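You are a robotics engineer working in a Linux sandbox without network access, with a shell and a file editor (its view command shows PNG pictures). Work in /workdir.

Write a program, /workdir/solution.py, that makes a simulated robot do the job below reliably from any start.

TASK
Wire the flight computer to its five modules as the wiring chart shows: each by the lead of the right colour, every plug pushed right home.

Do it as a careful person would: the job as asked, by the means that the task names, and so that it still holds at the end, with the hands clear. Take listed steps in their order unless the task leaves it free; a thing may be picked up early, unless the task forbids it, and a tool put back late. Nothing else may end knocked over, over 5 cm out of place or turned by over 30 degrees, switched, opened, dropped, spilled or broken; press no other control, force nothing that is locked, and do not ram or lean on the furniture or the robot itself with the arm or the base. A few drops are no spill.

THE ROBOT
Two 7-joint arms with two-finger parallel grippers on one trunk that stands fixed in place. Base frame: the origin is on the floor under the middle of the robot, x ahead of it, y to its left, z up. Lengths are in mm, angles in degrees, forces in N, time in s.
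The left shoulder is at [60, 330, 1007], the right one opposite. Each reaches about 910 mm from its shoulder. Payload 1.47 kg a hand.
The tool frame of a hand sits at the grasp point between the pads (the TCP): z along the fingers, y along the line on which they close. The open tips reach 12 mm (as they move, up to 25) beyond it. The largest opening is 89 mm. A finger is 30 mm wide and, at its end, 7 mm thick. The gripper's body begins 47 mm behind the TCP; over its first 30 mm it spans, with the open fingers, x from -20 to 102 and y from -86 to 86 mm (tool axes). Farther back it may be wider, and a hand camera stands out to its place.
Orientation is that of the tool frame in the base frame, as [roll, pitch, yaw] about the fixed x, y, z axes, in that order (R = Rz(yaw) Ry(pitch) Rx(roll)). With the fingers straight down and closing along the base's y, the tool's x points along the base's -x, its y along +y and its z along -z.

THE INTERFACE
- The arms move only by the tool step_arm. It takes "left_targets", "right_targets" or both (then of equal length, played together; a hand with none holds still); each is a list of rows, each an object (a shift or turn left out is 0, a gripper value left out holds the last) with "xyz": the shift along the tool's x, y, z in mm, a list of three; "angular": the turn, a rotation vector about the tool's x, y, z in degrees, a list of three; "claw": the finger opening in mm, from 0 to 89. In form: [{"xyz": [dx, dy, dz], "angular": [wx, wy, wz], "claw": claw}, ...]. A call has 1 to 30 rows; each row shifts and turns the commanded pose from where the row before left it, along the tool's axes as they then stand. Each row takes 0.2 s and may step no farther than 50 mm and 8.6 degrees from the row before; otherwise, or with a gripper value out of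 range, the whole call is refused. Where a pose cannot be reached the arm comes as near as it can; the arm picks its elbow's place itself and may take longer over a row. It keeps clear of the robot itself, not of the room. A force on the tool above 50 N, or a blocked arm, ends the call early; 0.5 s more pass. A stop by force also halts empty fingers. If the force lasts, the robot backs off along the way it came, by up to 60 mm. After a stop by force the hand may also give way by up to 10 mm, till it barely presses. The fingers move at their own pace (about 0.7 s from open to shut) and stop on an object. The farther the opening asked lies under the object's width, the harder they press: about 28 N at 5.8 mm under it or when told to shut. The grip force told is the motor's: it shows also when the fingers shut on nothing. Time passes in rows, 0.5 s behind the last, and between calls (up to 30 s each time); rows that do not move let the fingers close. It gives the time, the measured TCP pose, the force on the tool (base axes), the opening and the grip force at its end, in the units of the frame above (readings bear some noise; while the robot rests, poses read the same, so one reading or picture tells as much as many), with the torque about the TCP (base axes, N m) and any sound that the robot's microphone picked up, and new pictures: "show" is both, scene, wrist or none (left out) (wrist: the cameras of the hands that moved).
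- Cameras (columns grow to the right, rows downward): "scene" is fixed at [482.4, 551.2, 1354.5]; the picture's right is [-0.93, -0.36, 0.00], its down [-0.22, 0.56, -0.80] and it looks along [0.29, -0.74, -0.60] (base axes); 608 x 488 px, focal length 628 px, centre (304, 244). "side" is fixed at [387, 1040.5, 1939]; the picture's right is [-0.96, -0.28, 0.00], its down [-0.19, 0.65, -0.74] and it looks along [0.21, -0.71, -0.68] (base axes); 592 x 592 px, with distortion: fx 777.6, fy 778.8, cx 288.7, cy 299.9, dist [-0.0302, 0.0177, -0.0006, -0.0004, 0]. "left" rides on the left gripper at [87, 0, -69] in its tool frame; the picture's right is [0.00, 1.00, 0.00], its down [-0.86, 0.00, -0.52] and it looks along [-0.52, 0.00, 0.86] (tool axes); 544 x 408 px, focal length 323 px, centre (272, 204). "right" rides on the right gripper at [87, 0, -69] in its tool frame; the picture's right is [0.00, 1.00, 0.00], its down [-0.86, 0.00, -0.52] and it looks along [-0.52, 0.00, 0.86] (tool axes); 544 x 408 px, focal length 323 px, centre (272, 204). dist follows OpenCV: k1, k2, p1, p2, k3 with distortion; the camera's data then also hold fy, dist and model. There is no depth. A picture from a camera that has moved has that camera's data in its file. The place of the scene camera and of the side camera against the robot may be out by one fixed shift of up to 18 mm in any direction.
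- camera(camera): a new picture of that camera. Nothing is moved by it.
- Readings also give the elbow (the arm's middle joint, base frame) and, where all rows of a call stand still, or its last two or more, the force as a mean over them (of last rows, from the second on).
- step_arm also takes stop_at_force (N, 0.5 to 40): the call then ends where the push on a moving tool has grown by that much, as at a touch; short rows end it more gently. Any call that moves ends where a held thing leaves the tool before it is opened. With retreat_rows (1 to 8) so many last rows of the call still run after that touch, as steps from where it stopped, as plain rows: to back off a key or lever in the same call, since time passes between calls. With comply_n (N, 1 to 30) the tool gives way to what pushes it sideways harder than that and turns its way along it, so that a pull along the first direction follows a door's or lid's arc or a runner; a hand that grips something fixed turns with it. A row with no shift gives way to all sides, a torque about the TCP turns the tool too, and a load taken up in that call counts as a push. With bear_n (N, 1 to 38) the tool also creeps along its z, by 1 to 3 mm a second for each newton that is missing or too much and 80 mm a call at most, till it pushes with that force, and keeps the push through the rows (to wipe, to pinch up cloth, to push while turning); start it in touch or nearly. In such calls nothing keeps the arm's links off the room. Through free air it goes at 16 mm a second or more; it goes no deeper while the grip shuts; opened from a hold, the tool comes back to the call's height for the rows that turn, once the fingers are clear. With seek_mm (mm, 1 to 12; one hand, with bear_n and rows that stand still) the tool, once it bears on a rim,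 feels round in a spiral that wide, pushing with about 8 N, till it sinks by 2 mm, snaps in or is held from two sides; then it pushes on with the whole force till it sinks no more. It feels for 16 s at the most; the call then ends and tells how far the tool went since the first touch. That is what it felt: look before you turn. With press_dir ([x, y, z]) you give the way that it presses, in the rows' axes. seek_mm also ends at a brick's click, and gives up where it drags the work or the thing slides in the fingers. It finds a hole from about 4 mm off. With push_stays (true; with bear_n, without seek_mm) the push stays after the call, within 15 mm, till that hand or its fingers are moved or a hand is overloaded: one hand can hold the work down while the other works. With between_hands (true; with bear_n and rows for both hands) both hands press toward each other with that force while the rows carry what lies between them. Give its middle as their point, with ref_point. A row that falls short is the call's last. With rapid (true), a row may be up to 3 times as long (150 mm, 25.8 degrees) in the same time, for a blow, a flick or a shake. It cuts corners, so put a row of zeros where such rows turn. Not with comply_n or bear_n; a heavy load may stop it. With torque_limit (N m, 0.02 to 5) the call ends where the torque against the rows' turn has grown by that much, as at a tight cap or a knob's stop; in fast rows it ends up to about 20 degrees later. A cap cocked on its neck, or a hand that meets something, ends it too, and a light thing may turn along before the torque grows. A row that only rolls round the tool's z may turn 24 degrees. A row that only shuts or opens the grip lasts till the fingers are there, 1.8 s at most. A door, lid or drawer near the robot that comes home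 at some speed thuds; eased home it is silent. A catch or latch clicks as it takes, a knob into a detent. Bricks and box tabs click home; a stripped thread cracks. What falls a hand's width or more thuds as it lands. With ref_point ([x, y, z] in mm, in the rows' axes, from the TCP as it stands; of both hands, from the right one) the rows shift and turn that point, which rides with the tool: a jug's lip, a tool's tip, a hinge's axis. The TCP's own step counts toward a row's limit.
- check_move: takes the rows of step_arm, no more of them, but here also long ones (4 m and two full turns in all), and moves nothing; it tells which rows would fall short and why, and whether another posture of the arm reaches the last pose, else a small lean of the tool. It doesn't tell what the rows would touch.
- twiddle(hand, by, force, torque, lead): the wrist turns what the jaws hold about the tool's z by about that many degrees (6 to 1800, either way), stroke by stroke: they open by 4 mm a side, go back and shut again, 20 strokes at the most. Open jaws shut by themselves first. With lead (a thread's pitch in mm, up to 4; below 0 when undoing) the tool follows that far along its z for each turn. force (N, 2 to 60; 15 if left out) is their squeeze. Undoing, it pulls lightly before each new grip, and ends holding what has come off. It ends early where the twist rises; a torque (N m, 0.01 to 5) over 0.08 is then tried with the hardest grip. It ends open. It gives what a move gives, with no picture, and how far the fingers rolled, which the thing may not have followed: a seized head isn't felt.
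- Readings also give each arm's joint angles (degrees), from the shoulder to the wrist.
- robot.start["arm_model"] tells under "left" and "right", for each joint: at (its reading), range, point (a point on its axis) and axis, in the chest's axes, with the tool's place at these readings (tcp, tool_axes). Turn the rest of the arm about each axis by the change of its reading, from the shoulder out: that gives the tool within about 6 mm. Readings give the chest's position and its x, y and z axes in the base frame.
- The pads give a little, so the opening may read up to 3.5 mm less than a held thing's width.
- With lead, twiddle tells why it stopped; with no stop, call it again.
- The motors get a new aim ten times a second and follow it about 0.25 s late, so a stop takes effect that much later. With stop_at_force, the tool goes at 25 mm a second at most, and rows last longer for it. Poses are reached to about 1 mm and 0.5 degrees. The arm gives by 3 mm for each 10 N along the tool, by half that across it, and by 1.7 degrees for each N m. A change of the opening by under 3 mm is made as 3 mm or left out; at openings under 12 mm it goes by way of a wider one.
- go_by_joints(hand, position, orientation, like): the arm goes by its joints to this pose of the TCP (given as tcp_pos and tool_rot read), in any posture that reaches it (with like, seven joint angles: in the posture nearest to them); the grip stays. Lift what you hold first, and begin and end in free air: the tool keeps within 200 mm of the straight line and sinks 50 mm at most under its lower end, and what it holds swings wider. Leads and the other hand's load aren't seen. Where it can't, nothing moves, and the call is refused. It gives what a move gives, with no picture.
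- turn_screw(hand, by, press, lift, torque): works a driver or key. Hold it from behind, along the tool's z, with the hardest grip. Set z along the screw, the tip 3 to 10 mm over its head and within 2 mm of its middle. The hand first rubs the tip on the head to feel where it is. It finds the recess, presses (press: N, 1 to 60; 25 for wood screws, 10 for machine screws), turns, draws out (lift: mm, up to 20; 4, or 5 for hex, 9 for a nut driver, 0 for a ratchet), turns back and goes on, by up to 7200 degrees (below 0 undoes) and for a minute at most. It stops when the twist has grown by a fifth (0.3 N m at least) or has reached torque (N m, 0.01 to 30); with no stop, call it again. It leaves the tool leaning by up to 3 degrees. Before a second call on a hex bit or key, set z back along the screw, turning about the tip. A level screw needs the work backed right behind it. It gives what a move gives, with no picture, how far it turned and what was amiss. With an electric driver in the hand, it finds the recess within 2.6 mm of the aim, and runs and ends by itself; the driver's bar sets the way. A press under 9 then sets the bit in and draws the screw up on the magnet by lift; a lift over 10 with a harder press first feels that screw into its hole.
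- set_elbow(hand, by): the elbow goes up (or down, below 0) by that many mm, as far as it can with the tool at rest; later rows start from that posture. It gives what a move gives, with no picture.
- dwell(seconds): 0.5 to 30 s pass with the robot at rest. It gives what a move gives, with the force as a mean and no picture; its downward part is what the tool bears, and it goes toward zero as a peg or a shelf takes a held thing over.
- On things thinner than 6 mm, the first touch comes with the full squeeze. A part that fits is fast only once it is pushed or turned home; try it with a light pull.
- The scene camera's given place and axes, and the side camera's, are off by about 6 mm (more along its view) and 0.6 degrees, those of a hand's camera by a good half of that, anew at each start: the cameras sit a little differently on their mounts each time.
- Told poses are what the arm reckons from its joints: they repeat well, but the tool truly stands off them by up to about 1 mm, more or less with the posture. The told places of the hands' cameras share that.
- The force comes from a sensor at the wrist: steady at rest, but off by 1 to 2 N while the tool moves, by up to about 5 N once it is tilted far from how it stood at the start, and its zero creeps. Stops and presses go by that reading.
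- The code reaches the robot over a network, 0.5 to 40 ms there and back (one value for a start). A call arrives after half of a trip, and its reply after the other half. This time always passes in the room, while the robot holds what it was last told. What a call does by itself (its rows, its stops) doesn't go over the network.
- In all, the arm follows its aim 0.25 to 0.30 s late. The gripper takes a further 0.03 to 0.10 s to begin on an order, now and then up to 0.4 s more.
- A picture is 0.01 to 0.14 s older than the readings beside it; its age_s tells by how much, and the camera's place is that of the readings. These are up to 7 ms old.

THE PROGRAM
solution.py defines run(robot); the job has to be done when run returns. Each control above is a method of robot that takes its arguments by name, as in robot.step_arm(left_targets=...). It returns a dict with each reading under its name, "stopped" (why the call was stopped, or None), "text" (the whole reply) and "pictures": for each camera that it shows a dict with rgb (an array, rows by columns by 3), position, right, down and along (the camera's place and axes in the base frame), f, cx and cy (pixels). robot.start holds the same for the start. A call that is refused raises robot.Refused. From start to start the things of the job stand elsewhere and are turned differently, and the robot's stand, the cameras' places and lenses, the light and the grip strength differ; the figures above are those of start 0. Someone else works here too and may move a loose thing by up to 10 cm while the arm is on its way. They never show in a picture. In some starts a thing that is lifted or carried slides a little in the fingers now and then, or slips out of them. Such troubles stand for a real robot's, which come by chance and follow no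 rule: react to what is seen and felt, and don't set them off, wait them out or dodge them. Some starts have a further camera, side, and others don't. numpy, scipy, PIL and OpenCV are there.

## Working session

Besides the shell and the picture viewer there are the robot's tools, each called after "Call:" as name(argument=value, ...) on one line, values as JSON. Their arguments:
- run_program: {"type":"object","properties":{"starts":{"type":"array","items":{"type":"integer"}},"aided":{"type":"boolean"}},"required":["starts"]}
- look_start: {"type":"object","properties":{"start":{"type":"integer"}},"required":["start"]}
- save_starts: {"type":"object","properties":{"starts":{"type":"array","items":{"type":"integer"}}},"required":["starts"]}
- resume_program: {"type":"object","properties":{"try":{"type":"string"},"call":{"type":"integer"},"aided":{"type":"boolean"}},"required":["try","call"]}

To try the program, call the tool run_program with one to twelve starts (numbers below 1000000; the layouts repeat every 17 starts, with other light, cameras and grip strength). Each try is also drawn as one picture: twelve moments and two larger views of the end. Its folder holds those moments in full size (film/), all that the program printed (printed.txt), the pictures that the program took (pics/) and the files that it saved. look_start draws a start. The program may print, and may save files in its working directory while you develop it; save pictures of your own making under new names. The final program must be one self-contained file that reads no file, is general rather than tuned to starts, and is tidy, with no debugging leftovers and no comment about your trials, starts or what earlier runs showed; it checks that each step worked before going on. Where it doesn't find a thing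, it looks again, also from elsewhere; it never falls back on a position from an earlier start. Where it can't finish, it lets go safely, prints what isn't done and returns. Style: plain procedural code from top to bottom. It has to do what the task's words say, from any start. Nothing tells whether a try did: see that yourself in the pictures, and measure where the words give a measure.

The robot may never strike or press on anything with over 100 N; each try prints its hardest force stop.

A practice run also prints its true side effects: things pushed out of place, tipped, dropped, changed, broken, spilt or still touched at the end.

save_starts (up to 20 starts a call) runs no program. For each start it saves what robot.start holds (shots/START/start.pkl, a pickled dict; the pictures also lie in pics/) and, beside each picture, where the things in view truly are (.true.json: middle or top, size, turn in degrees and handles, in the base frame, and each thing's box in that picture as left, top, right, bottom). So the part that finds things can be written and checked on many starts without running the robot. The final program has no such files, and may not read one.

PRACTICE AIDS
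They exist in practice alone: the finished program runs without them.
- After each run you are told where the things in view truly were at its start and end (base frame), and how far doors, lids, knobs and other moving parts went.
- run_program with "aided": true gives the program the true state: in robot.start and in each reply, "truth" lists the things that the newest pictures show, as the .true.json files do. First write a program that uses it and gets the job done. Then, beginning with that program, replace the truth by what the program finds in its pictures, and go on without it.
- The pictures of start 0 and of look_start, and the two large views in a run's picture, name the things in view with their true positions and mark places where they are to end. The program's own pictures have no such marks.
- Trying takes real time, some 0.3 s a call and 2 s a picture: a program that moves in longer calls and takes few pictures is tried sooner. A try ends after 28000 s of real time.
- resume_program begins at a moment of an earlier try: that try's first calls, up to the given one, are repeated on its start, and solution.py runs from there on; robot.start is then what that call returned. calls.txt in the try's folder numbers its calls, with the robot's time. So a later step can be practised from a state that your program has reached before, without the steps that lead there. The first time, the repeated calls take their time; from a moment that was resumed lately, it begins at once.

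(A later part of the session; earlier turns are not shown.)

```bash
cd /workdir; cat src/f_hands.py | sed -n 300,570p
```

```text
    """Hold the lead up and look at its free plug: the pictures, the plug's pose, the planned grip and its posture."""
    helper, hand = lead["helper"], OTHER[lead["helper"]]
    hold, hold_q, take, q = plan_hang(lead)
    near, axes = gripped_plug(take, GRIPS["rear"])
    if not is_at(helper, hold, 5, 5):
        park(robot, hand)
        lift_lead(robot, helper, hold, hold_q)
    set_claw(robot, hand, 70)
    views, yaw = [], np.degrees(np.arctan2(axes[1, 0], axes[0, 0]))
    for side in (SIDE[hand], -SIDE[hand]):
        travel(robot, hand, *viewpoint(near + axes @ (-155, side * 75, 185), 35, yaw - side * 12), like=q)
        views.append(snapshot(robot, hand) if views else still_picture(robot, hand, lead))
    confirm_hold(lead, helper)
    plug = hanging_plug(views, lead, near, axes @ turn(Z, 90))
    if plug is None:        # a bent cord hangs shorter, so hold it lower for the next look
        offset, turned = HELD[helper]["hangs"]
        HELD[helper]["hangs"] = np.minimum(offset + 45 * Z, (np.inf, np.inf, -225)), turned
        raise Trouble("no plug is seen hanging")
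    middle, seen = plug
    return views, (middle, frame(axes[:, 1], seen[:, 2]) if HELD[helper]["felt"] else seen), take, q


def note_hang(hand, middle, axes):
    """Keep where and how the free plug hangs from the one that this hand holds."""
    held, held_axes = gripped_plug(pose(hand), HELD[hand]["grip"])
    heading = frame(held_axes[:, 2], Z)
    HELD[hand]["hangs"] = heading.T @ (middle - held), heading.T @ axes


def take_hanging(robot, lead):
    """Lift the lead with the helping hand, and take the plug that hangs from it with the other."""
    helper, hand = lead["helper"], OTHER[lead["helper"]]
    for last in (False, False, True):
        views, (middle, seen), take, q = inspect_hanging(robot, lead)
        near, axes = gripped_plug(take, GRIPS["rear"])
        way = max(ways_in(lead, seen), key=lambda way: way @ axes[:, 0])
        twist = np.degrees(np.arctan2(way @ axes[:, 1], way @ axes[:, 0]))
        print(f'   hangs {middle} off {middle - near} tail {seen[:, 2].round(2).tolist()} twist {twist:.0f} awk {awkwardness(way):.2f}', truth_error(lead, middle, seen))  #DBG
        if last or (abs(twist) < 47 and awkwardness(way) < 0.03 and np.linalg.norm(middle - near) < 70):
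            break
        note_hang(helper, middle, seen)
    if abs(twist) > 60:
        raise Trouble("the hanging plug faces away")
    way = turn(seen[:, 2], -np.clip(twist, -10, 10)) @ way      # the fingers turn the plug the rest of the way
    behind, lean, depth = GRIPS["rear"]
    tilt = -np.degrees(np.arcsin(way[2]))
    grips = [(behind - 4, np.clip(np.clip(lean + tilt, 8, 25) - tilt, 15, 31) + more, depth) for more in (0, 7, 14)]
    poses = [backed_off(grip_pose((middle, frame(way, seen[:, 2])), grip), 50) for grip in grips]
    qs, efforts = postures(hand, poses, q)
    best = (efforts + (0, 40, 80)).argmin()
    grip, q = grips[best], qs[best]
    set_claw(robot, hand, lead["body"][1] + 18)
    travel(robot, hand, *poses[best], like=q)
    middle, seen = look_again(robot, hand, lead, views, (middle, seen))
    if not advance(robot, hand, grip_pose((middle, frame(way, seen[:, 2])), grip)):
        raise Trouble("the hand did not get to the hanging plug")
    shut_on(robot, hand, "rear", grip)
    print(f'   shut {opening(hand)} F {force(hand)} lean {grip[1]:.0f}')  #DBG
    in_hand(robot, hand, lead)  #DBG
    if opening(hand) > lead["body"][0] + 1:     # the fingers tell better than the pictures which way it faces
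        cornerwise = abs(opening(hand) - lead["body"][1]) > 1.2
        note_hang(helper, middle, frame(way, seen[:, 2]) @ turn(Z, 45 * cornerwise))
        HELD[helper]["felt"] = True
        del HELD[hand]
        raise Trouble("the hanging plug was not taken across its thin side")
    travel(robot, hand, pose(hand)[0] + 10 * Z, take[1], like=q, stray=15)


def hang_again(robot, lead):
    """Bring the plug that is held badly back under the helping hand, and let it hang again."""
    helper, hand = lead["helper"], OTHER[lead["helper"]]
    hold, _, take, _ = plan_hang(lead)
    if not is_at(helper, hold, 5, 5):
        slide_hands(robot, {name: (pose(name)[0] + 100 * Z, pose(name)[1]) for name in HANDS})
        slide_hands(robot, {hand: (take[0] + 60 * Z, take[1]), helper: hold}, pace=15)
    let_go(robot, hand)


def taking_grip(lead, giver):
    """The grip with which the other hand takes the held plug so that their fingers pass, and what it is good for."""
    use, theirs = "rear" if giver == lead["helper"] else "front", HELD[giver]["grip"][0]
    behind, lean, depth = GRIPS[use]
    aim = max(behind, theirs + 35) if use == "rear" else min(behind, theirs - 35)
    return use if abs(aim - behind) < 6.5 else "carry", (aim, lean, depth)


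def plan_pass(lead, giver, before_row):
    """Where a plug is held out, and where the other hand makes ready to take it: their poses and postures.

    Behind the row it shows well against the bench. Before the row, a cord that is
    plugged in at its other end bends away from the hand that comes from the side.
    """
    helper, taker, options = lead["helper"], OTHER[giver], []
    grips = {giver: HELD[giver]["grip"], taker: taking_grip(lead, giver)[1]}
    stands = ((-60, 85), (-60, 95), (-35, 95), (-10, 100)) if before_row else ((70, 75), (45, 75), (70, 55), (45, 55))
    for (rank, (x, yaw)), (y, z), slope in itertools.product(enumerate(stands), ((220, 180), (245, 165)), (15, 30)):
        place = (lead["done"] + lead["sockets"])[0]["at"] + (x, SIDE[helper] * y, z)
        middle, axes = held_out(helper, place, yaw + 10 * (lead["snags"] % 3), slope)
        tools = {hand: grip_pose((middle, axes @ turn(Z, SIDE[helper] * 90 * (hand != helper))), grips[hand])
                 for hand in HANDS}
        options.append((2 * slope + 8 * rank + y / 4, tools[giver], backed_off(tools[taker], 45)))
    return best_for_both(giver, options)


def grip_seen(view, lead, hand):
    """The grip that a picture from the side shows this hand to have; a plug can slide or swing between the pads."""
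    tool, grip = pose(hand), np.array(HELD[hand]["grip"])
    score, hidden = colour_score(view, lead["colour"]), np.zeros(view["rgb"].shape[:2], np.uint8)
    for corners in finger_boxes(tool, opening(hand), np.sign((sight_line(view, 0j)[0] - tool[0]) @ tool[1][:, 1])):
        paint(hidden, view, corners, 1)
    paint(hidden, view, box_corners(tool[0] - 105 * tool[1][:, 2], (50, 96, 108), tool[1]), 2)     # its white shell
    score[(hidden > 0) & (score < 0.5) | (hidden > 1) & (lead["colour"] == "white")] = 0
    roll = turn(Z, 90 * (opening(hand) < np.mean(lead["body"][:2])))

    def fit(grips, blur=0.9):
        middles, axes = gripped_plug(tool, grips)
        area = outline_score([view], [blurred(view, score, tool[0], blur)], lead, middles, axes @ roll, 2.2 * blur)
        beyond_pads = np.maximum(np.abs(grips - (0, 0, 12)) - (26, 180, 15), 0).sum(1)
        return area - np.abs(grips - grip) @ (1, 0.6, 1) - 50 * beyond_pads

    tries = grip + list(itertools.product(range(-28, 29, 4), range(-75, 76, 15), range(-16, 17, 4)))
    seen, area = search(fit, tries[fit(tries, 1.6).argmax()], (2, 6, 2), 8, 100)
    print(f'   slid {seen - grip} area {area:.0f}', truth_error(lead, *gripped_plug(tool, seen)))  #DBG
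    return np.where((np.abs(seen - grip) > (3.5, 8, 3.5)) & (area > 60), seen, grip)


def inspect_held(robot, lead, giver):
    """Show the held plug to the other hand's camera, and note how it lies in the fingers."""
    taker, from_above = OTHER[giver], giver != lead["helper"]
    show, show_q, ready, _ = plan_pass(lead, giver, from_above and bool(lead["done"]))
    if not is_at(giver, show, 5, 3):
        rise(robot, giver)
        travel(robot, giver, *show, like=show_q, stray=30)
    slanting = viewpoint(show[0] + (-150, SIDE[taker] * 70, 158), 30, SIDE[giver] * 15)
    set_claw(robot, taker, lead["body"][1] + 18)
    travel(robot, taker, *(backed_off(ready, 25) if from_above else slanting))
    confirm_hold(lead, giver)
    in_hand(robot, giver, lead, taker)  #DBG
    behind, lean, depth = grip_seen(snapshot(robot, taker), lead, giver)
    clear = np.clip(lean, 10, 45) if from_above else np.clip(lean, -60, 12)     # of the other hand's fingers
    if abs(lean - clear) > 20 or opening(giver) < 5:
        HELD[giver]["use"] = "lost"
        raise Trouble(f"the plug cannot be taken from the {giver} hand")
    HELD[giver]["grip"] = behind, clear, depth


def pass_plug(robot, giver, lead):
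    """Let the other hand take the held plug by its free end, from a quarter turn further round."""
    inspect_held(robot, lead, giver)
    taker, (use, grip) = OTHER[giver], taking_grip(lead, giver)
    give, give_q, ready, ready_q = plan_pass(lead, giver, bool(lead["done"]))
    for hand, tool, q in ((taker, ready, ready_q), (giver, give, give_q)):
        if not is_at(hand, tool, 1, 1):
            travel(robot, hand, *tool, like=q, stray=20)
    confirm_hold(lead, giver)
    call(robot, "camera", camera="scene")  #DBG
    take, free = backed_off(ready, -45), force(taker)
    arrived = advance(robot, taker, take)
    print(f'   arrived {arrived} dF {force(taker) - free} grip {grip[0]:.1f}')  #DBG
    if arrived:
        shut_on(robot, taker, use, grip)
    print(f'   taken {opening(taker)} {opening(giver)} dF {force(taker) - free}')  #DBG
    call(robot, "camera", camera="scene")  #DBG
    if not arrived or (force(taker) - free) @ take[1][:, 0] > 4:
        HELD.pop(taker, None)
        lead["snags"] += 1
        raise Trouble(f"the cord is in the way of the {taker} hand")
    let_go(robot, giver)
    in_hand(robot, taker, lead)  #DBG
    park(robot, giver)
    check_holds(lead)
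    if holds(taker) not in GRIPS:
        raise Trouble(f"the {taker} hand does not hold the plug well")


# ---------------------------------------------------------------- plugging

def grip_at(socket, hand, height, grip):
    """The tool pose that holds a plug so high above its seat; the hand cannot be turned quite level there."""
    axes = BENCH["axes"] @ turn(Y, max(18 - grip[1], 0))
    return grip_pose((socket.get(hand, socket["at"]) + (height - 10) * Z + 23.5 * axes[:, 2], axes), grip)


def push_home(robot, hand, R):
    """Feel the plug into the socket under it and push; whether it was heard to snap in."""
    down, start, accidents = (R.T @ -Z).tolist(), pose(hand)[0], len(POPS)
    t0 = NOW['time']  #DBG
    heard = step(robot, hand, [{}] * 3, bear_n=27, seek_mm=4, press_dir=down)["text"]
    print(f"   seek {hand} snap {'snap' in heard} {NOW['time'] - t0:.1f}s went {pose(hand)[0] - start} turned {angle_between(pose(hand)[1], R):.1f} open {opening(hand)} F {force(hand)}", [l[-22:] for l in heard.split('\n') if 'went' in l])  #DBG
    if "snap" not in heard:     # a short tip can be in the socket without that being felt
        step(robot, hand, [{"xyz": (R.T @ ((start - pose(hand)[0]) * (1, 1, 0)) / 4).tolist()}] * 3)
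        heard = step(robot, hand, [{}] * 10, bear_n=27, comply_n=4, press_dir=down)["text"]
        print(f"   !! push snap {'snap' in heard} went {pose(hand)[0] - start} F {force(hand)}")  #DBG
    del POPS[accidents:]
    return "snap" in heard


def plug_in(robot, lead, socket):
    """Bring the held plug over the socket and plug it in."""
    hand, helper = OTHER[lead["helper"]], lead["helper"]
    (start, R), ahead = grip_at(socket, hand, lead["tip"] + 9, HELD[hand]["grip"]), BENCH["axes"][:, 0]
    spanned = any(min(ys) < socket["at"][1] < max(ys) for ys in BENCH["spans"])
    side = -40 * ahead if spanned else 20 * ahead
    waiting = plan_pass(lead, helper, False)[0] if helper in HELD else None
    for height, lift in ((110, 110), (20, 0)):
        slide_hands(robot, {hand: (start + side + height * Z, R)}
                    | ({helper: (waiting[0] + lift * Z, waiting[1])} if waiting else {}))
    slide(robot, hand, start + 7 * Z, R)
    advance(robot, hand, (start, R))
    confirm_hold(lead, hand)
    in_hand(robot, hand, lead)  #DBG
    if not push_home(robot, hand, R):
        HELD[hand]["use"] = "carry"
        slide(robot, hand, np.array([*pose(hand)[0][:2], start[2] + 40]), pace=8)
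        raise Trouble("the plug did not snap in")
    lead["done"].append(socket)
    let_go(robot, hand)
    snapshot(robot, hand)  #DBG
    rise(robot, hand)


def put_away(robot, hand):
    """Lower what the hand holds over the bench behind the sockets, and let it go."""
    rise(robot, hand)
    tool = np.array([BENCH["row_x"] + 80, *pose(hand)[0][1:]]), pose(hand)[1]
    advance(robot, hand, tool)
    advance(robot, hand, (pose(hand)[0] - max(headroom(pose(hand), 30) - 50, 0) * Z, tool[1]))
    let_go(robot, hand)
    rise(robot, hand)
    park(robot, hand)


def grip_seated(robot, lead, socket):
    """Give the plug in this socket the rear grip; from then on it does not count as plugged in."""
    hand = OTHER[lead["helper"]]
    tool = grip_at(socket, hand, 0, GRIPS["rear"])
    park(robot, lead["helper"])
    set_claw(robot, hand, lead["body"][0] + 14)
    travel(robot, hand, backed_off(tool, 70)[0] + 130 * Z, tool[1], like=postures(hand, [tool])[0][0])
    slide(robot, hand, *backed_off(tool, 70))
    if not advance(robot, hand, tool):
        raise Trouble("the hand did not get to the plug in its socket")
    lead["done"] = [other for other in lead["done"] if other is not socket]
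    shut_on(robot, hand, "rear", GRIPS["rear"])
    return hand


def unplug(robot, lead):
    """Take hold of the lead again by the plug that is in a socket, and draw that out."""
    hand, accidents = grip_seated(robot, lead, lead["done"][0]), len(POPS)
    slide(robot, hand, pose(hand)[0] + 25 * Z, pace=4)
    del POPS[accidents:]
    rise(robot, hand)


def press_home(robot, lead, socket):
    """Feel whether a plug is still in its socket, and push it home once more."""
    hand = grip_seated(robot, lead, socket)
    confirm_hold(lead, hand)
    z0 = pose(hand)[0]  #DBG
    step(robot, hand, [{}] * 8, bear_n=27, comply_n=4, press_dir=(pose(hand)[1].T @ -Z).tolist())
    print(f"   !! pressed {lead['colour']} went {pose(hand)[0] - z0} snap {'snap' in NOW['text']}")  #DBG
    lead["done"].append(socket)
    let_go(robot, hand)
    rise(robot, hand)
```

```bash
cd /workdir; cat src/g_job.py src/x_dev.py src/x_faults.py
```

```text
# ---------------------------------------------------------------- the job

def look_from(robot, hand, eye, pitch, yaw=0.0):
    travel(robot, hand, *viewpoint(eye, pitch, yaw))
    return snapshot(robot, hand)


def look_at_row(robot, shift):
    """Two pictures that show the whole row of sockets."""
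    for hand in sorted(HANDS, key=lambda hand: abs(pose(hand)[0][1])):
        park(robot, hand)
        set_claw(robot, hand, 89)
    views = []
    for hand in HANDS:
        eye = 770 - abs(shift) / 2, SIDE[hand] * 160 - 100 + shift, BENCH_HEIGHT + 320
        views.append(look_from(robot, hand, eye, -CAMERA_TILT))
    park(robot, "right")
    return views


def survey_bench(robot, shift):
    """Find the sockets and read the chart; the leads, each with its colour, kind and two sockets."""
    wide = look_at_row(robot, shift)
    for view in wide:
        calibrate([view])
        learn_bench_tone(view)
    rough, close = rough_sockets(wide), []
    for hand, view, ends in zip(HANDS, wide, ((0, 5), (3, 9))):
        first, last = (SIDE[hand] * max(SIDE[hand] * y, -120) for y in (rough[ends[0]][1] - 20, rough[ends[1]][1] + 20))
        for y in np.linspace(first, last, 4) + shift / 3:
            close.append(look_from(robot, hand, (rough[4][0] + 87, y, rough[4][2] + 150), -CAMERA_TILT))
        calibrate([view, *close[-4:]])
        if hand == "left":
            park(robot, hand)
    computer, modules = sort_sockets(measure_sockets(rough, wide, close))
    note_bench(computer, modules)
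    BENCH["empty"] = shift, wide
    eye = BENCH["row_x"] + 20, np.mean(BENCH["row_y"]) - 100 + shift, BENCH["table"] + 410
    chart = read_chart(look_from(robot, "right", eye, 42, 10), modules)
    if any(socket["kind"] != modules[module]["kind"] for socket, (_, module) in zip(computer, chart)):
        raise Trouble("the chart joins sockets of different kinds")
    leads = [dict(KINDS[socket["kind"]], kind=socket["kind"], colour=colour, sockets=[modules[module], socket],
                  helper="left" if modules[module]["at"][1] < socket["at"][1] else "right",
                  done=[], tried=[], searches=0, snags=0)
             for socket, (colour, module) in zip(computer, chart)]
    return sorted(leads, key=lambda lead: abs(lead["sockets"][0]["at"][1] - lead["sockets"][1]["at"][1]))


def look_over_bench(robot, shift):
    """Pictures of the whole bench from above."""
    views = []
    for hand in HANDS:
        park(robot, OTHER[hand])
        set_claw(robot, hand, 89)
        eye = BENCH["row_x"] + 90 - abs(shift), np.mean(BENCH["row_y"]) + SIDE[hand] * 150 + shift, BENCH["table"] + 390
        views.append(look_from(robot, hand, eye, 0))
    return views


def find_lead(robot, lead):
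    """The poses of the lead's loose plugs and of pieces of its cord, and the close pictures that show them."""
    count, lead["searches"] = lead["searches"], lead["searches"] + 1
    xs, ys = np.arange(*BENCH["x"], 3), np.arange(*BENCH["y"], 3)
    lead["overview"] = look_over_bench(robot, SHIFTS[count % len(SHIFTS)])
    places = [middle for middle, _ in loose_plugs(lead["overview"], lead, xs, ys)]
    if not places or count % 4 == 3:        # go by the cord instead
        grid = plan_grid(xs, ys, BENCH["table"] + 2)
        cord = grid[clutter(lead["overview"], grid, (lead["colour"],)) & (ground(grid) < BENCH["table"] + 1)]
        places = sorted(cord, key=lambda place: abs(place[0] - BENCH["row_x"] - 130))[:1] or places
    if not places:
        raise Trouble("the lead is not in sight")
    first = min(places, key=lambda place: abs(place[0] - BENCH["row_x"] - 110)
                + 300 * any(np.linalg.norm(place - tried) < 45 for tried in lead["tried"]))
    near = np.mean([place for place in places if np.linalg.norm(place - first) < 80], 0)
    hand = "left" if near[1] > -60 else "right"
    park(robot, OTHER[hand])
    views = [look_from(robot, hand, (near[0] - 25, near[1] + offset, BENCH["table"] + 275), 0) for offset in (-90, 90)]
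    plugs = loose_plugs(views, lead, near[0] + np.arange(-60, 61, 2.5), near[1] + np.arange(-70, 71, 2.5))
    for m, A in plugs: print(f'   seen {m} tail {A[:, 2].round(2).tolist()} thin {A[:, 0].round(2).tolist()}', truth_error(lead, m, A))  #DBG
    return plugs, cord_pieces(views, lead, [middle for middle, _ in plugs] or [near]), views


def work_on(robot, lead):
    """Take the next step with this lead, going by what is plugged in and what the hands hold."""
    helper, plugger = lead["helper"], OTHER[lead["helper"]]
    state = holds(helper), holds(plugger)
    if "lost" in state:
        put_away(robot, plugger if plugger in HELD else helper)
    elif lead["done"]:
        if state[1] == "rear":
            plug_in(robot, lead, next(socket for socket in lead["sockets"] if socket is not lead["done"][0]))
        elif HELD:
            pass_plug(robot, plugger if state[1] else helper, lead)
        else:
            unplug(robot, lead)
    elif not HELD:
        pick_up(robot, lead, *find_lead(robot, lead))
    elif state == ("front", None):
        take_hanging(robot, lead)
    elif state == ("front", "rear"):
        plug_in(robot, lead, lead["sockets"][0])
    elif state == (None, "rear"):
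        pass_plug(robot, plugger, lead)
    elif len(HELD) == 2:
        hang_again(robot, lead)
    else:
        lay_down(robot, helper if helper in HELD else plugger, lead)


def clear_idle_hands(robot):
    for hand in HANDS:
        if hand not in HELD and pose(hand)[0][0] > BENCH["row_x"] - 150:
            let_go(robot, hand)
            rise(robot, hand)
            park(robot, hand)


def attempt(robot, work, *arguments):
    """What a step gives, or None where it did not work out."""
    try:
        return work(robot, *arguments) or True
    except (Trouble, robot.Refused) as trouble:
        print(f"Trouble: {trouble}")
        return None


def empty_hands(robot):
    for hand in list(HELD):
        if not attempt(robot, put_away, hand) and hand in HELD:
            attempt(robot, let_go, hand)


def wire_lead(robot, lead):
    """Work on a lead until both its plugs are home; where steps keep failing, begin it afresh or leave it."""
    troubles = 0
    for _ in range(30):
        print(f"{NOW['time']:.0f}s call {CALLS[0]} pic {_N[0]} {lead['colour']} done {len(lead['done'])} L {holds('left')} R {holds('right')}")  #DBG
        stage = len(lead["done"]), bool(HELD)
        if not attempt(robot, work_on, lead):
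            troubles += 1
            attempt(robot, clear_idle_hands)
        check_holds(lead)
        troubles *= stage == (len(lead["done"]), bool(HELD))
        if len(lead["done"]) == 2 or troubles > (8 if HELD else 4):
            break
        for hold in HELD.values() if troubles > 3 + len(lead["done"]) else ():
            hold["use"] = "lost" if troubles > 5 or lead["done"] else "failed"
    empty_hands(robot)
    if len(lead["done"]) == 2:
        BENCH["spans"].append([socket["at"][1] for socket in lead["done"]])


def check_sockets(robot, leads):
    """Look for sockets that are empty again; if more plugs were heard to come out, press them all home."""
    shift, before = BENCH["empty"]
    pairs = list(zip(before, look_at_row(robot, shift)))
    expected = sum(len(lead["done"]) for lead in leads) - len(POPS)
    POPS.clear()
    for lead in leads:
        lead["done"] = [socket for socket in lead["done"] if not any(looks_empty(socket, *pair) for pair in pairs)]
    if sum(len(lead["done"]) for lead in leads) > expected:
        for lead, socket in [(lead, socket) for lead in leads for socket in lead["done"]]:
            if not attempt(robot, press_home, lead, socket):
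                HELD.clear()
                attempt(robot, clear_idle_hands)


def run(robot):
    NOW.update(robot.start)
    load_arms(robot.start)
    leads = next(filter(None, (attempt(robot, survey_bench, shift) for shift in SHIFTS)), [])
    for _ in range(4):
        unfinished = [lead for lead in leads if len(lead["done"]) < 2]
        for lead in unfinished:
            wire_lead(robot, lead)
        if unfinished or POPS:
            attempt(robot, check_sockets, leads)
    for hand in HANDS:
        attempt(robot, park, hand)
    if not leads:
        print("Not done: the sockets or the chart could not be made out, so nothing is wired.")
    for lead in leads:
        print(f"{'Done' if len(lead['done']) == 2 else 'Not done'}: the {lead['colour']} lead, "
              f"with {len(lead['done'])} of its 2 plugs home.")
    report(robot)  #DBG


import pickle, builtins
_N=[0]; _snapshot=snapshot; CALLS=[0]; _call=call; TRUTH=[]
def call(robot,control,**a):
    if NOW['time']>CAP[0]: raise Cap()
    r=_call(robot,control,**a); CALLS[0]+=1
    heard=[l for l in r['text'].split('\n') if l.startswith('heard')]
    if heard and 'snap' not in heard[0]: print('   !!',CALLS[0],heard)
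    if r['stopped'] and 'it sank' not in r['stopped']: print('   !! stopped',CALLS[0],control,r['stopped'][:110])
    return r
def snapshot(robot,hand):
    v=_snapshot(robot,hand); d=dict(v); d['S']={k:w for k,w in NOW.items() if k not in('text','arm_model')}; d['mounts']=dict(MOUNTS)
    d['ctx']=dict(BENCH={k:(list(w) if k=='boxes' else w) for k,w in BENCH.items() if k!='empty'},BENCH_TONE=dict(BENCH_TONE),HELD=dict(HELD)); d['call']=CALLS[0]
    pickle.dump(d,open(f'p{_N[0]:03d}_{hand}.pkl','wb')); _N[0]+=1
    TRUTH[:]=NOW.get('truth',[])
    return v
def truth_error(lead,m,A):
    T=[t for t in TRUTH if t['name']==lead['colour']+' plug']
    if not T: return ''
    t=min(T,key=lambda t:np.linalg.norm(t['centre']-m)); tip={'red':10}.get(lead['colour'],lead['tip'])
    e=m-t['centre']-A[:,2]*(tip+13.5-(tip+38)/2)
    return f"err {e} tilt {t.get('tilt')} yaw {t.get('yaw')} z {t.get('foot_top_z')}"
_SAID=set(); _log=open('log.txt','w')
def print(*a):
    builtins.print(*a,file=_log,flush=True)
    if not str(a[0]).startswith('  ') and 's call' not in str(a[0]) and not str(a[0]).startswith('Done') and str(a[0])[:50] not in _SAID: _SAID.add(str(a[0])[:50]); builtins.print(str(a[0])[:70])
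np.set_printoptions(precision=1,suppress=True,linewidth=200)

def report(robot):
    call(robot,'camera',camera='scene')
    print('  END',[(t['name'][0],t['centre'],t.get('tilt')) for t in NOW.get('truth',[]) if 'plug' in t['name']])

def in_hand(robot,hand,lead,eye=None):
    snapshot(robot,eye or hand)
    m,A=gripped_plug(pose(hand),HELD[hand]['grip'])
    T=[t for t in TRUTH if t['name']==lead['colour']+' plug']
    if not T: return
    t=min(T,key=lambda t:np.linalg.norm(t['centre']-m)); tip={'red':10}.get(lead['colour'],lead['tip'])
    e=t['centre']+A[:,2]*(tip+13.5-(tip+38)/2)-m
    print(f"   in {hand} pic {_N[0]-1} off(way,side,tail) {A.T@e} tilt {t.get('tilt')} wanted {np.degrees(np.arccos(min(abs(A[2,2]),1))):.0f}")

class Cap(Exception): pass
CAP=[1500]; _run=run
def run(robot):
    try: _run(robot)
    except Cap: CAP[0]=1e9; print('CAP'); report(robot)

# dev only: open a hand at chosen moments, to practise the recoveries
FAULTS={}; _work_on=work_on; _slide_hands=slide_hands; _lift_lead=lift_lead; PENDING=[]
def drop(robot,hand):
    print(f'   !! FAULT {hand}'); PENDING.clear()
    set_claw(robot,hand,26); call(robot,'dwell',seconds=0.6); set_claw(robot,hand,0)
    raise Trouble('a move was stopped: fault')
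def work_on(robot,lead):
    if not FAULTS:
        r=np.random.default_rng(int(abs(robot.start['left_tcp_pos'][0]*10+robot.start['right_tcp_pos'][1]*1000)))
        FAULTS.update(zip(r.permutation(list(TINTS))[:2].tolist(),r.permutation(['hang','helper','plugger','wait','second'])[:2].tolist()),x=0); print('faults',FAULTS)
    h,p=lead['helper'],OTHER[lead['helper']]; state=(len(lead['done']),holds(h),holds(p)); f=FAULTS.get(lead['colour']); PENDING.clear()
    when={'hang':((0,'front',None),h),'helper':((0,'front','rear'),h),'plugger':((0,'front','rear'),p),'wait':((1,'front',None),h),'second':((1,None,'rear'),p)}
    if f and when[f][0]==state:
        del FAULTS[lead['colour']]; PENDING[:]=[f,when[f][1]]
        if f=='wait': drop(robot,h)
    return _work_on(robot,lead)
def slide_hands(robot,goals,pace=25,**o):
    _slide_hands(robot,goals,pace,**o)
    if PENDING: drop(robot,PENDING[1])
_read_chart=read_chart; _RC=[]
def read_chart(*a):
    _RC.append(1); r=_read_chart(*a)
    if len(_RC)<=int(NOW['time']*1000)%3 and len(_RC)<3: raise Trouble('fault in survey')
    return r
CAP[0]=2200
```

```bash
cd /workdir; cat src/c_see.py src/d_row.py
```

```text
# ---------------------------------------------------------------- the hand cameras

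# The outline of one open finger in the tool frame, as seen from the camera.
FINGER_EDGES = np.array([
    [[15, 53.3, -22], [15, 53.3, -9]], [[15, 52.3, -3], [15, 52.3, 10]], [[15, 51, 11.5], [15, 47.5, 11.5]],
    [[10, 44.4, 11], [-10, 44.4, 11]], [[-14, 44.4, 7], [-14, 44.4, -22]]])
MOUNTS = {hand: np.zeros(4) for hand in HANDS}      # each camera's shift on its mount, and its roll


def snapshot(robot, hand):
    call(robot, "dwell", seconds=0.5)       # a picture is older than the readings beside it
    picture = call(robot, "camera", camera=hand)["pictures"][hand]
    return dict(picture, hand=hand, tool=pose(hand), opening=opening(hand))


def project(view, points):
    """Picture positions of points, as column + 1j * row."""
    (tcp, R), mount = view["tool"], MOUNTS[view["hand"]]
    d = np.asarray(points, float) - tcp - R @ (CAMERA + mount[:3])
    spot = (d @ view["right"] + 1j * (d @ view["down"])) / np.maximum(d @ view["along"], 1)
    return spot * view["f"] * np.exp(-1j * np.radians(mount[3])) + view["cx"] + 1j * view["cy"]


def sight_line(view, spot):
    """The camera's place, and the direction in which it sees a picture position."""
    (tcp, R), mount = view["tool"], MOUNTS[view["hand"]]
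    w = (spot - view["cx"] - 1j * view["cy"]) * np.exp(1j * np.radians(mount[3])) / view["f"]
    way = view["along"] + np.multiply.outer(w.real, view["right"]) + np.multiply.outer(w.imag, view["down"])
    return tcp + R @ (CAMERA + mount[:3]), unit(way)


def at_height(view, spot, z):
    eye, way = sight_line(view, spot)
    return eye + way * (z - eye[2]) / np.minimum(way[..., 2:], -1e-3)


def crossing(lines):
    """The point nearest to all sight lines, and how far it lies off the farthest of them."""
    across = [np.eye(3) - np.outer(way, way) for _, way in lines]
    point = np.linalg.lstsq(sum(across), sum(M @ eye for M, (eye, _) in zip(across, lines)), rcond=None)[0]
    return point, max(np.linalg.norm(M @ (point - eye)) for M, (eye, _) in zip(across, lines))


def sample(image, spots):
    return ndimage.map_coordinates(image, [spots.imag, spots.real], order=1, mode="nearest")


def calibrate(views):
    """Find how a camera sits on its mount from the outline of its own open fingers."""
    grey = np.mean([np.sqrt(np.minimum(view["rgb"].max(2), 130).astype(np.float32)) for view in views], 0)
    edges = np.concatenate([FINGER_EDGES, FINGER_EDGES[:, ::-1] * (1, -1, 1)])
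    points = np.linspace(edges[:, 0], edges[:, 1], 10, axis=1) - CAMERA
    axes, view = turn(Y, -CAMERA_TILT) @ np.column_stack([Y, -X, Z]), views[0]

    def contrast(mounts, image, gap):
        d = (points - mounts[:, None, None, :3]) @ axes
        spots = (d[..., 0] + 1j * d[..., 1]) / d[..., 2] * np.exp(-1j * np.radians(mounts[:, 3, None, None]))
        spots = spots * view["f"] + view["cx"] + 1j * view["cy"]
        out = 1j * gap * np.exp(1j * np.angle(spots[..., -1:] - spots[..., :1]))
        return (sample(image, spots + out) - sample(image, spots - out)).mean((1, 2))

    rough, fine = (cv2.GaussianBlur(grey, (0, 0), blur) for blur in (2.2, 0.8))
    mount, _ = search(lambda m: contrast(m, rough, 3), np.zeros(4), (3.5, 3.5, 3.5, 0.3), 6, 600)
    MOUNTS[view["hand"]], _ = search(lambda m: contrast(m, fine, 1), mount, (0.5, 0.5, 0.5, 0.2), 10, 100)


def box_corners(middle, size, axes=np.eye(3)):
    return middle + (np.array(list(itertools.product((-0.5, 0.5), repeat=3))) * size) @ axes.T


def paint(image, view, corners, value):
    """Fill the outline that a convex thing has in the picture."""
    if ((corners - sight_line(view, 0j)[0]) @ view["along"]).min() > 10:
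        spots = project(view, corners)
        cv2.fillConvexPoly(image, cv2.convexHull(np.int32(np.column_stack([spots.real, spots.imag]).round())), value)


def finger_boxes(tool, gap, side):
    """The corners of two boxes that cover one finger of a hand that is opened to this gap."""
    inner, end = gap / 2 - 1, 13 + (FINGER_END - 11) * (1 - (gap / 89) ** 2)
    return [box_corners(tool[0] + tool[1] @ (0.5, side * (inner + thick / 2), end - back), (33, thick, 30), tool[1])
            for thick, back in ((13, 15), (45, 45))]


def unhidden(view):
    """The pixels that the hand's own fingers do not cover."""
    mask = np.ones(view["rgb"].shape[:2], np.uint8)
    for side in (-1, 1):
        for corners in finger_boxes(view["tool"], view["opening"], side):
            paint(mask, view, corners, 0)
    return mask


def flatten(view, image, points):
    """The image as it shows on a grid of points."""
    spots = project(view, points).astype(np.complex64)
    return cv2.remap(image, spots.real.copy(), spots.imag.copy(), cv2.INTER_LINEAR)


def plan_grid(xs, ys, z):
    return np.stack(np.broadcast_arrays(xs[:, None], ys, z), -1)


# ---------------------------------------------------------------- colours

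# log(red / green) and log(blue / green) of each colour, over those of the bench top.
TINTS = {"white": (-0.10, 0.18), "yellow": (0.07, -0.80), "green": (-0.83, -0.28),
         "blue": (-0.51, 0.78), "red": (1.00, 0.20)}
BENCH_TONE = {}     # the bench top's colour in each camera


def tones(view):
    """Per pixel: the two tints and the lightness, all against the bench top."""
    logs = np.log(cv2.GaussianBlur(view["rgb"].astype(np.float32), (0, 0), 0.5) + 6)
    mix = np.float32([[1, 0, 1 / 3], [-1, -1, 1 / 3], [0, 1, 1 / 3]])
    return logs @ mix - BENCH_TONE.get(view["hand"], 0)


def learn_bench_tone(view):
    grid = plan_grid(np.arange(640.0, 860, 4), np.arange(-400.0, 100, 4), BENCH_HEIGHT)
    seen = flatten(view, unhidden(view), grid) > 0
    BENCH_TONE.pop(view["hand"], None)
    BENCH_TONE[view["hand"]] = np.median(flatten(view, tones(view), grid)[seen], 0)


def colour_index(tone):
    """Which of the tints each tone is nearest to."""
    return np.linalg.norm(tone[..., None, :2] - np.float32(list(TINTS.values())), axis=-1).argmin(-1)


# ---------------------------------------------------------------- the sockets

def socket_marks(view, xs, ys):
    """How much each place on the plane of the modules' tops looks like a mark on a plain surface."""
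    grid = plan_grid(xs, ys, BENCH_HEIGHT + MODULE_HEIGHT)
    grey = cv2.GaussianBlur(flatten(view, np.log(view["rgb"].max(2) + np.float32(15)), grid), (0, 0), 0.8)
    edge = np.hypot(*np.gradient(grey))
    inner, gap, outer = (cv2.boxFilter(edge, -1, size, normalize=False) for size in ((11, 15), (17, 19), (35, 23)))
    marks = cv2.GaussianBlur((inner / 165) / ((outer - gap) / 482 + 0.004), (0, 0), 1.5)
    marks -= 1.5 * np.maximum(np.roll(marks, 14, 0), np.roll(marks, -14, 0))        # the edge of a box runs on
    return marks * cv2.erode(flatten(view, unhidden(view), grid), np.ones((25, 37), np.uint8))


def rough_sockets(views):
    """The ten strongest marks that lie on one line across the bench, from left to right."""
    xs, ys = np.arange(480.0, 700), np.arange(-620.0, 400)
    marks = np.max([socket_marks(view, xs, ys) for view in views], 0)
    rows, columns = np.nonzero((marks == ndimage.maximum_filter(marks, (21, 61))) & (marks > 1.5))
    found = np.column_stack([xs[rows], ys[columns], np.full(len(rows), BENCH_HEIGHT + MODULE_HEIGHT)])
    strength, best = marks[rows, columns], []
    for a, b in itertools.combinations(found, 2):
        if abs(a[1] - b[1]) > 150:
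            near = np.nonzero(np.abs((found - a) @ unit(np.cross(b - a, Z))) < 6)[0]
            best = max(best, near[np.argsort(-strength[near])[:10]], key=lambda picks: strength[picks].sum())
    if len(best) < 10:
        raise Trouble("the ten sockets are not in sight")
    return sorted(found[best], key=lambda point: -point[1])


def socket_outline(mouth):
    """A filter that answers to the edge of a socket with this mouth, at 5 px a mm."""
    x, y = np.abs(np.mgrid[-45:46, -45:46] / 5)
    long, short = np.array(mouth) / 2
    outside = np.hypot(x, y) - long if long == short else np.maximum(x - long, y - short)
    edge = outside * np.exp(-(outside / 0.7) ** 2)
    return np.float32(np.where(edge > 0, edge / edge[edge > 0].sum(), -edge / edge[edge < 0].sum()))


def sight_socket(view, near, mouth):
    """The sight line to a socket with this mouth near a point, and how clearly it shows."""
    offsets = np.arange(-17, 17.1, 0.2)
    grid = plan_grid(near[0] + offsets, near[1] + offsets, near[2])
    if not flatten(view, unhidden(view), grid).all():
        return None, 0
    grey = flatten(view, view["rgb"].max(2) + np.float32(15), grid)
    answer = np.abs(cv2.matchTemplate(grey / grey.mean(), socket_outline(mouth), cv2.TM_CCORR))
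    row, column = np.unravel_index(answer.argmax(), answer.shape)
    return sight_line(view, project(view, grid[row + 45, column + 45])), answer.max()


def measure_sockets(rough, wide_views, close_views):
    """Each socket's kind, its place as either hand finds it, and the tone of the box that it is in."""
    sockets, heights = [], {hand: [] for hand in HANDS}
    for near in rough:
        views = [view for view in close_views if abs(view["tool"][0][1] - near[1]) < 115]
        sights = {mouth: [sight_socket(view, near, mouth) for view in views] for mouth in MOUTHS}
        mouth = max(MOUTHS, key=lambda mouth: sum(clear for _, clear in sights[mouth]))
        lines = {hand: [line for view, (line, clear) in zip(views, sights[mouth])
                        if clear > 0.07 and view["hand"] == hand] for hand in HANDS}
        if not any(lines.values()):
            raise Trouble(f"no socket shows near {np.round(near)}")
        for hand in HANDS:
            if len(lines[hand]) > 1 and crossing(lines[hand])[1] < 1.5:
                heights[hand].append(crossing(lines[hand])[0][2])
        view = min(wide_views, key=lambda view: abs(view["tool"][0][1] - near[1]))
        beside = plan_grid(near[0] + np.arange(-8.0, 9, 2), near[1] + np.array([-14.0, -11, 11, 14]), near[2])
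        tone = np.median(flatten(view, tones(view), beside), (0, 1))
        sockets.append({"kind": MOUTHS[mouth], "lines": lines, "tone": tone})
    if min(map(len, heights.values())) < 2:
        raise Trouble("the sockets' height is unclear")
    for socket in sockets:
        for hand, lines in socket.pop("lines").items():
            if lines:
                socket[hand] = np.median([eye + way * (np.median(heights[hand]) - eye[2]) / way[2]
                                          for eye, way in lines], 0)
        socket["at"] = np.mean([socket[hand] for hand in HANDS if hand in socket], 0)
    return sockets


def looks_empty(socket, before, after):
    """Whether two pictures from the same place show a socket just as it was before anything was plugged in."""
    offsets = np.arange(-10, 10.1, 0.5)
    grid = plan_grid(socket["at"][0] + offsets, socket["at"][1] + offsets, socket["at"][2])
    old, new = (flatten(view, np.log(view["rgb"] + np.float32(15)), grid) for view in (before, after))
    match = cv2.matchTemplate(new, old[4:-4, 4:-4], cv2.TM_CCOEFF_NORMED).max()
    print(f"   socket {socket['at']} seen {flatten(before, unhidden(before), grid).all()} match {match:.2f}")  #DBG
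    return flatten(before, unhidden(before), grid).all() and match > 0.82


def sort_sockets(sockets):
    """The computer's five sockets from left to right, and the modules' sockets by the module's colour."""
    first = min(range(6), key=lambda i: sockets[i]["at"][1] - sockets[i + 4]["at"][1])
    computer, modules = sockets[first:first + 5], {}
    grey = np.median([socket["tone"][2] for socket in computer])
    for socket in sockets[:first] + sockets[first + 5:]:
        colour = list(TINTS)[colour_index(socket["tone"])]
        modules["black" if colour == "white" and socket["tone"][2] < grey - 0.3 else colour] = socket
    if len(modules) < 5:
        raise Trouble("the five modules cannot be told apart")
    return computer, modules


# ---------------------------------------------------------------- the chart

def read_chart(view, module_colours):
    """The chart's rows from the top down: the colour of the lead, and that of the module it runs to."""
    ys, zs = np.mean(BENCH["row_y"]) + np.arange(300.0, -400, -1), BENCH["table"] + np.arange(400.0, 35, -1)
    grid = np.stack(np.broadcast_arrays(BENCH["wall"], ys, zs[:, None]), -1)
    tone, seen = flatten(view, tones(view), grid), flatten(view, unhidden(view), grid) > 0
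    coloured = seen & (np.linalg.norm(tone[..., :2] - TINTS["white"], axis=2) > 0.4)
    masks = {name: coloured & (colour_index(tone) == i) for i, name in enumerate(TINTS) if name != "white"}
    masks["black"] = seen & ~coloured & (tone[..., 2] < np.percentile(tone[seen][:, 2], 70) - 0.75)
    depth = ndimage.median_filter(coloured.sum(0), 25) / max(np.percentile(coloured.sum(0), 95), 1)
    columns = (np.abs(depth - 0.3) < 0.2, 5, TINTS), (depth > 0.6, 27, module_colours)
    found = [{}, {}]
    for heights, (column, thickness, names) in zip(found, columns):
        for name in set(names) - {"white"}:
            cover = ndimage.uniform_filter1d(masks[name][:, column].sum(1) / max(column.sum(), 1), thickness)
            if cover.max() < 0.4:
                raise Trouble(f"nothing {name} shows on the chart")
            heights[name] = cover.argmax()
    marks = sorted([*found[0].values(), *found[1].values()])
    rows = np.array([mark for mark, before in zip(marks, [-99] + marks) if mark - before > 16])
    leads, modules = ({np.abs(rows - mark).argmin(): name for name, mark in heights.items()} for heights in found)
    if len(rows) != 5 or len(leads) != 4 or len(modules) != 4:
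        raise Trouble("the chart's five rows are unclear")
    return [(leads.get(row, "white"), modules.get(row, "white")) for row in range(5)]


def note_bench(computer, modules):
    """Keep the measures of the bench, and the boxes that stand on it with their colours."""
    places = np.array(sorted((socket["at"] for socket in [*computer, *modules.values()]), key=lambda at: at[1]))
    ahead, (row_x, _, top) = unit(np.cross((places[-1] - places[0]) * (1, 1, 0), Z)), places.mean(0)
    BENCH.update(row_x=row_x, row_y=(places[0, 1], places[-1, 1]), top=top, table=top - MODULE_HEIGHT,
                 wall=row_x + BENCH_DEPTH, axes=frame(ahead, Z), boxes=[], spans=[],
                 x=(row_x - 85, row_x + 295), y=(places[0, 1] - 250, places[-1, 1] + 55))
    for shade, socket in [("grey", computer[2]), *modules.items()]:
        width = computer[0]["at"][1] - computer[4]["at"][1] + 44 if shade == "grey" else 54
        for length, height, inset in ((66, MODULE_HEIGHT + 1, 0), (96, 4, 16)):
            middle = socket["at"] - 6 * ahead + (height / 2 - MODULE_HEIGHT) * Z
            BENCH["boxes"].append((shade, middle, np.array([length, width - inset, height])))


def ground(points):
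    """The height of the bench, or of what stands fixed on it, under each point."""
    heights = np.full(points.shape[:-1], BENCH["table"])
    for _, middle, size in BENCH["boxes"]:
        inside = (np.abs((points - middle) @ BENCH["axes"]) < size / 2 + 2)[..., :2].all(-1)
        heights[inside] = np.maximum(heights[inside], middle[2] + size[2] / 2)
    return heights
```

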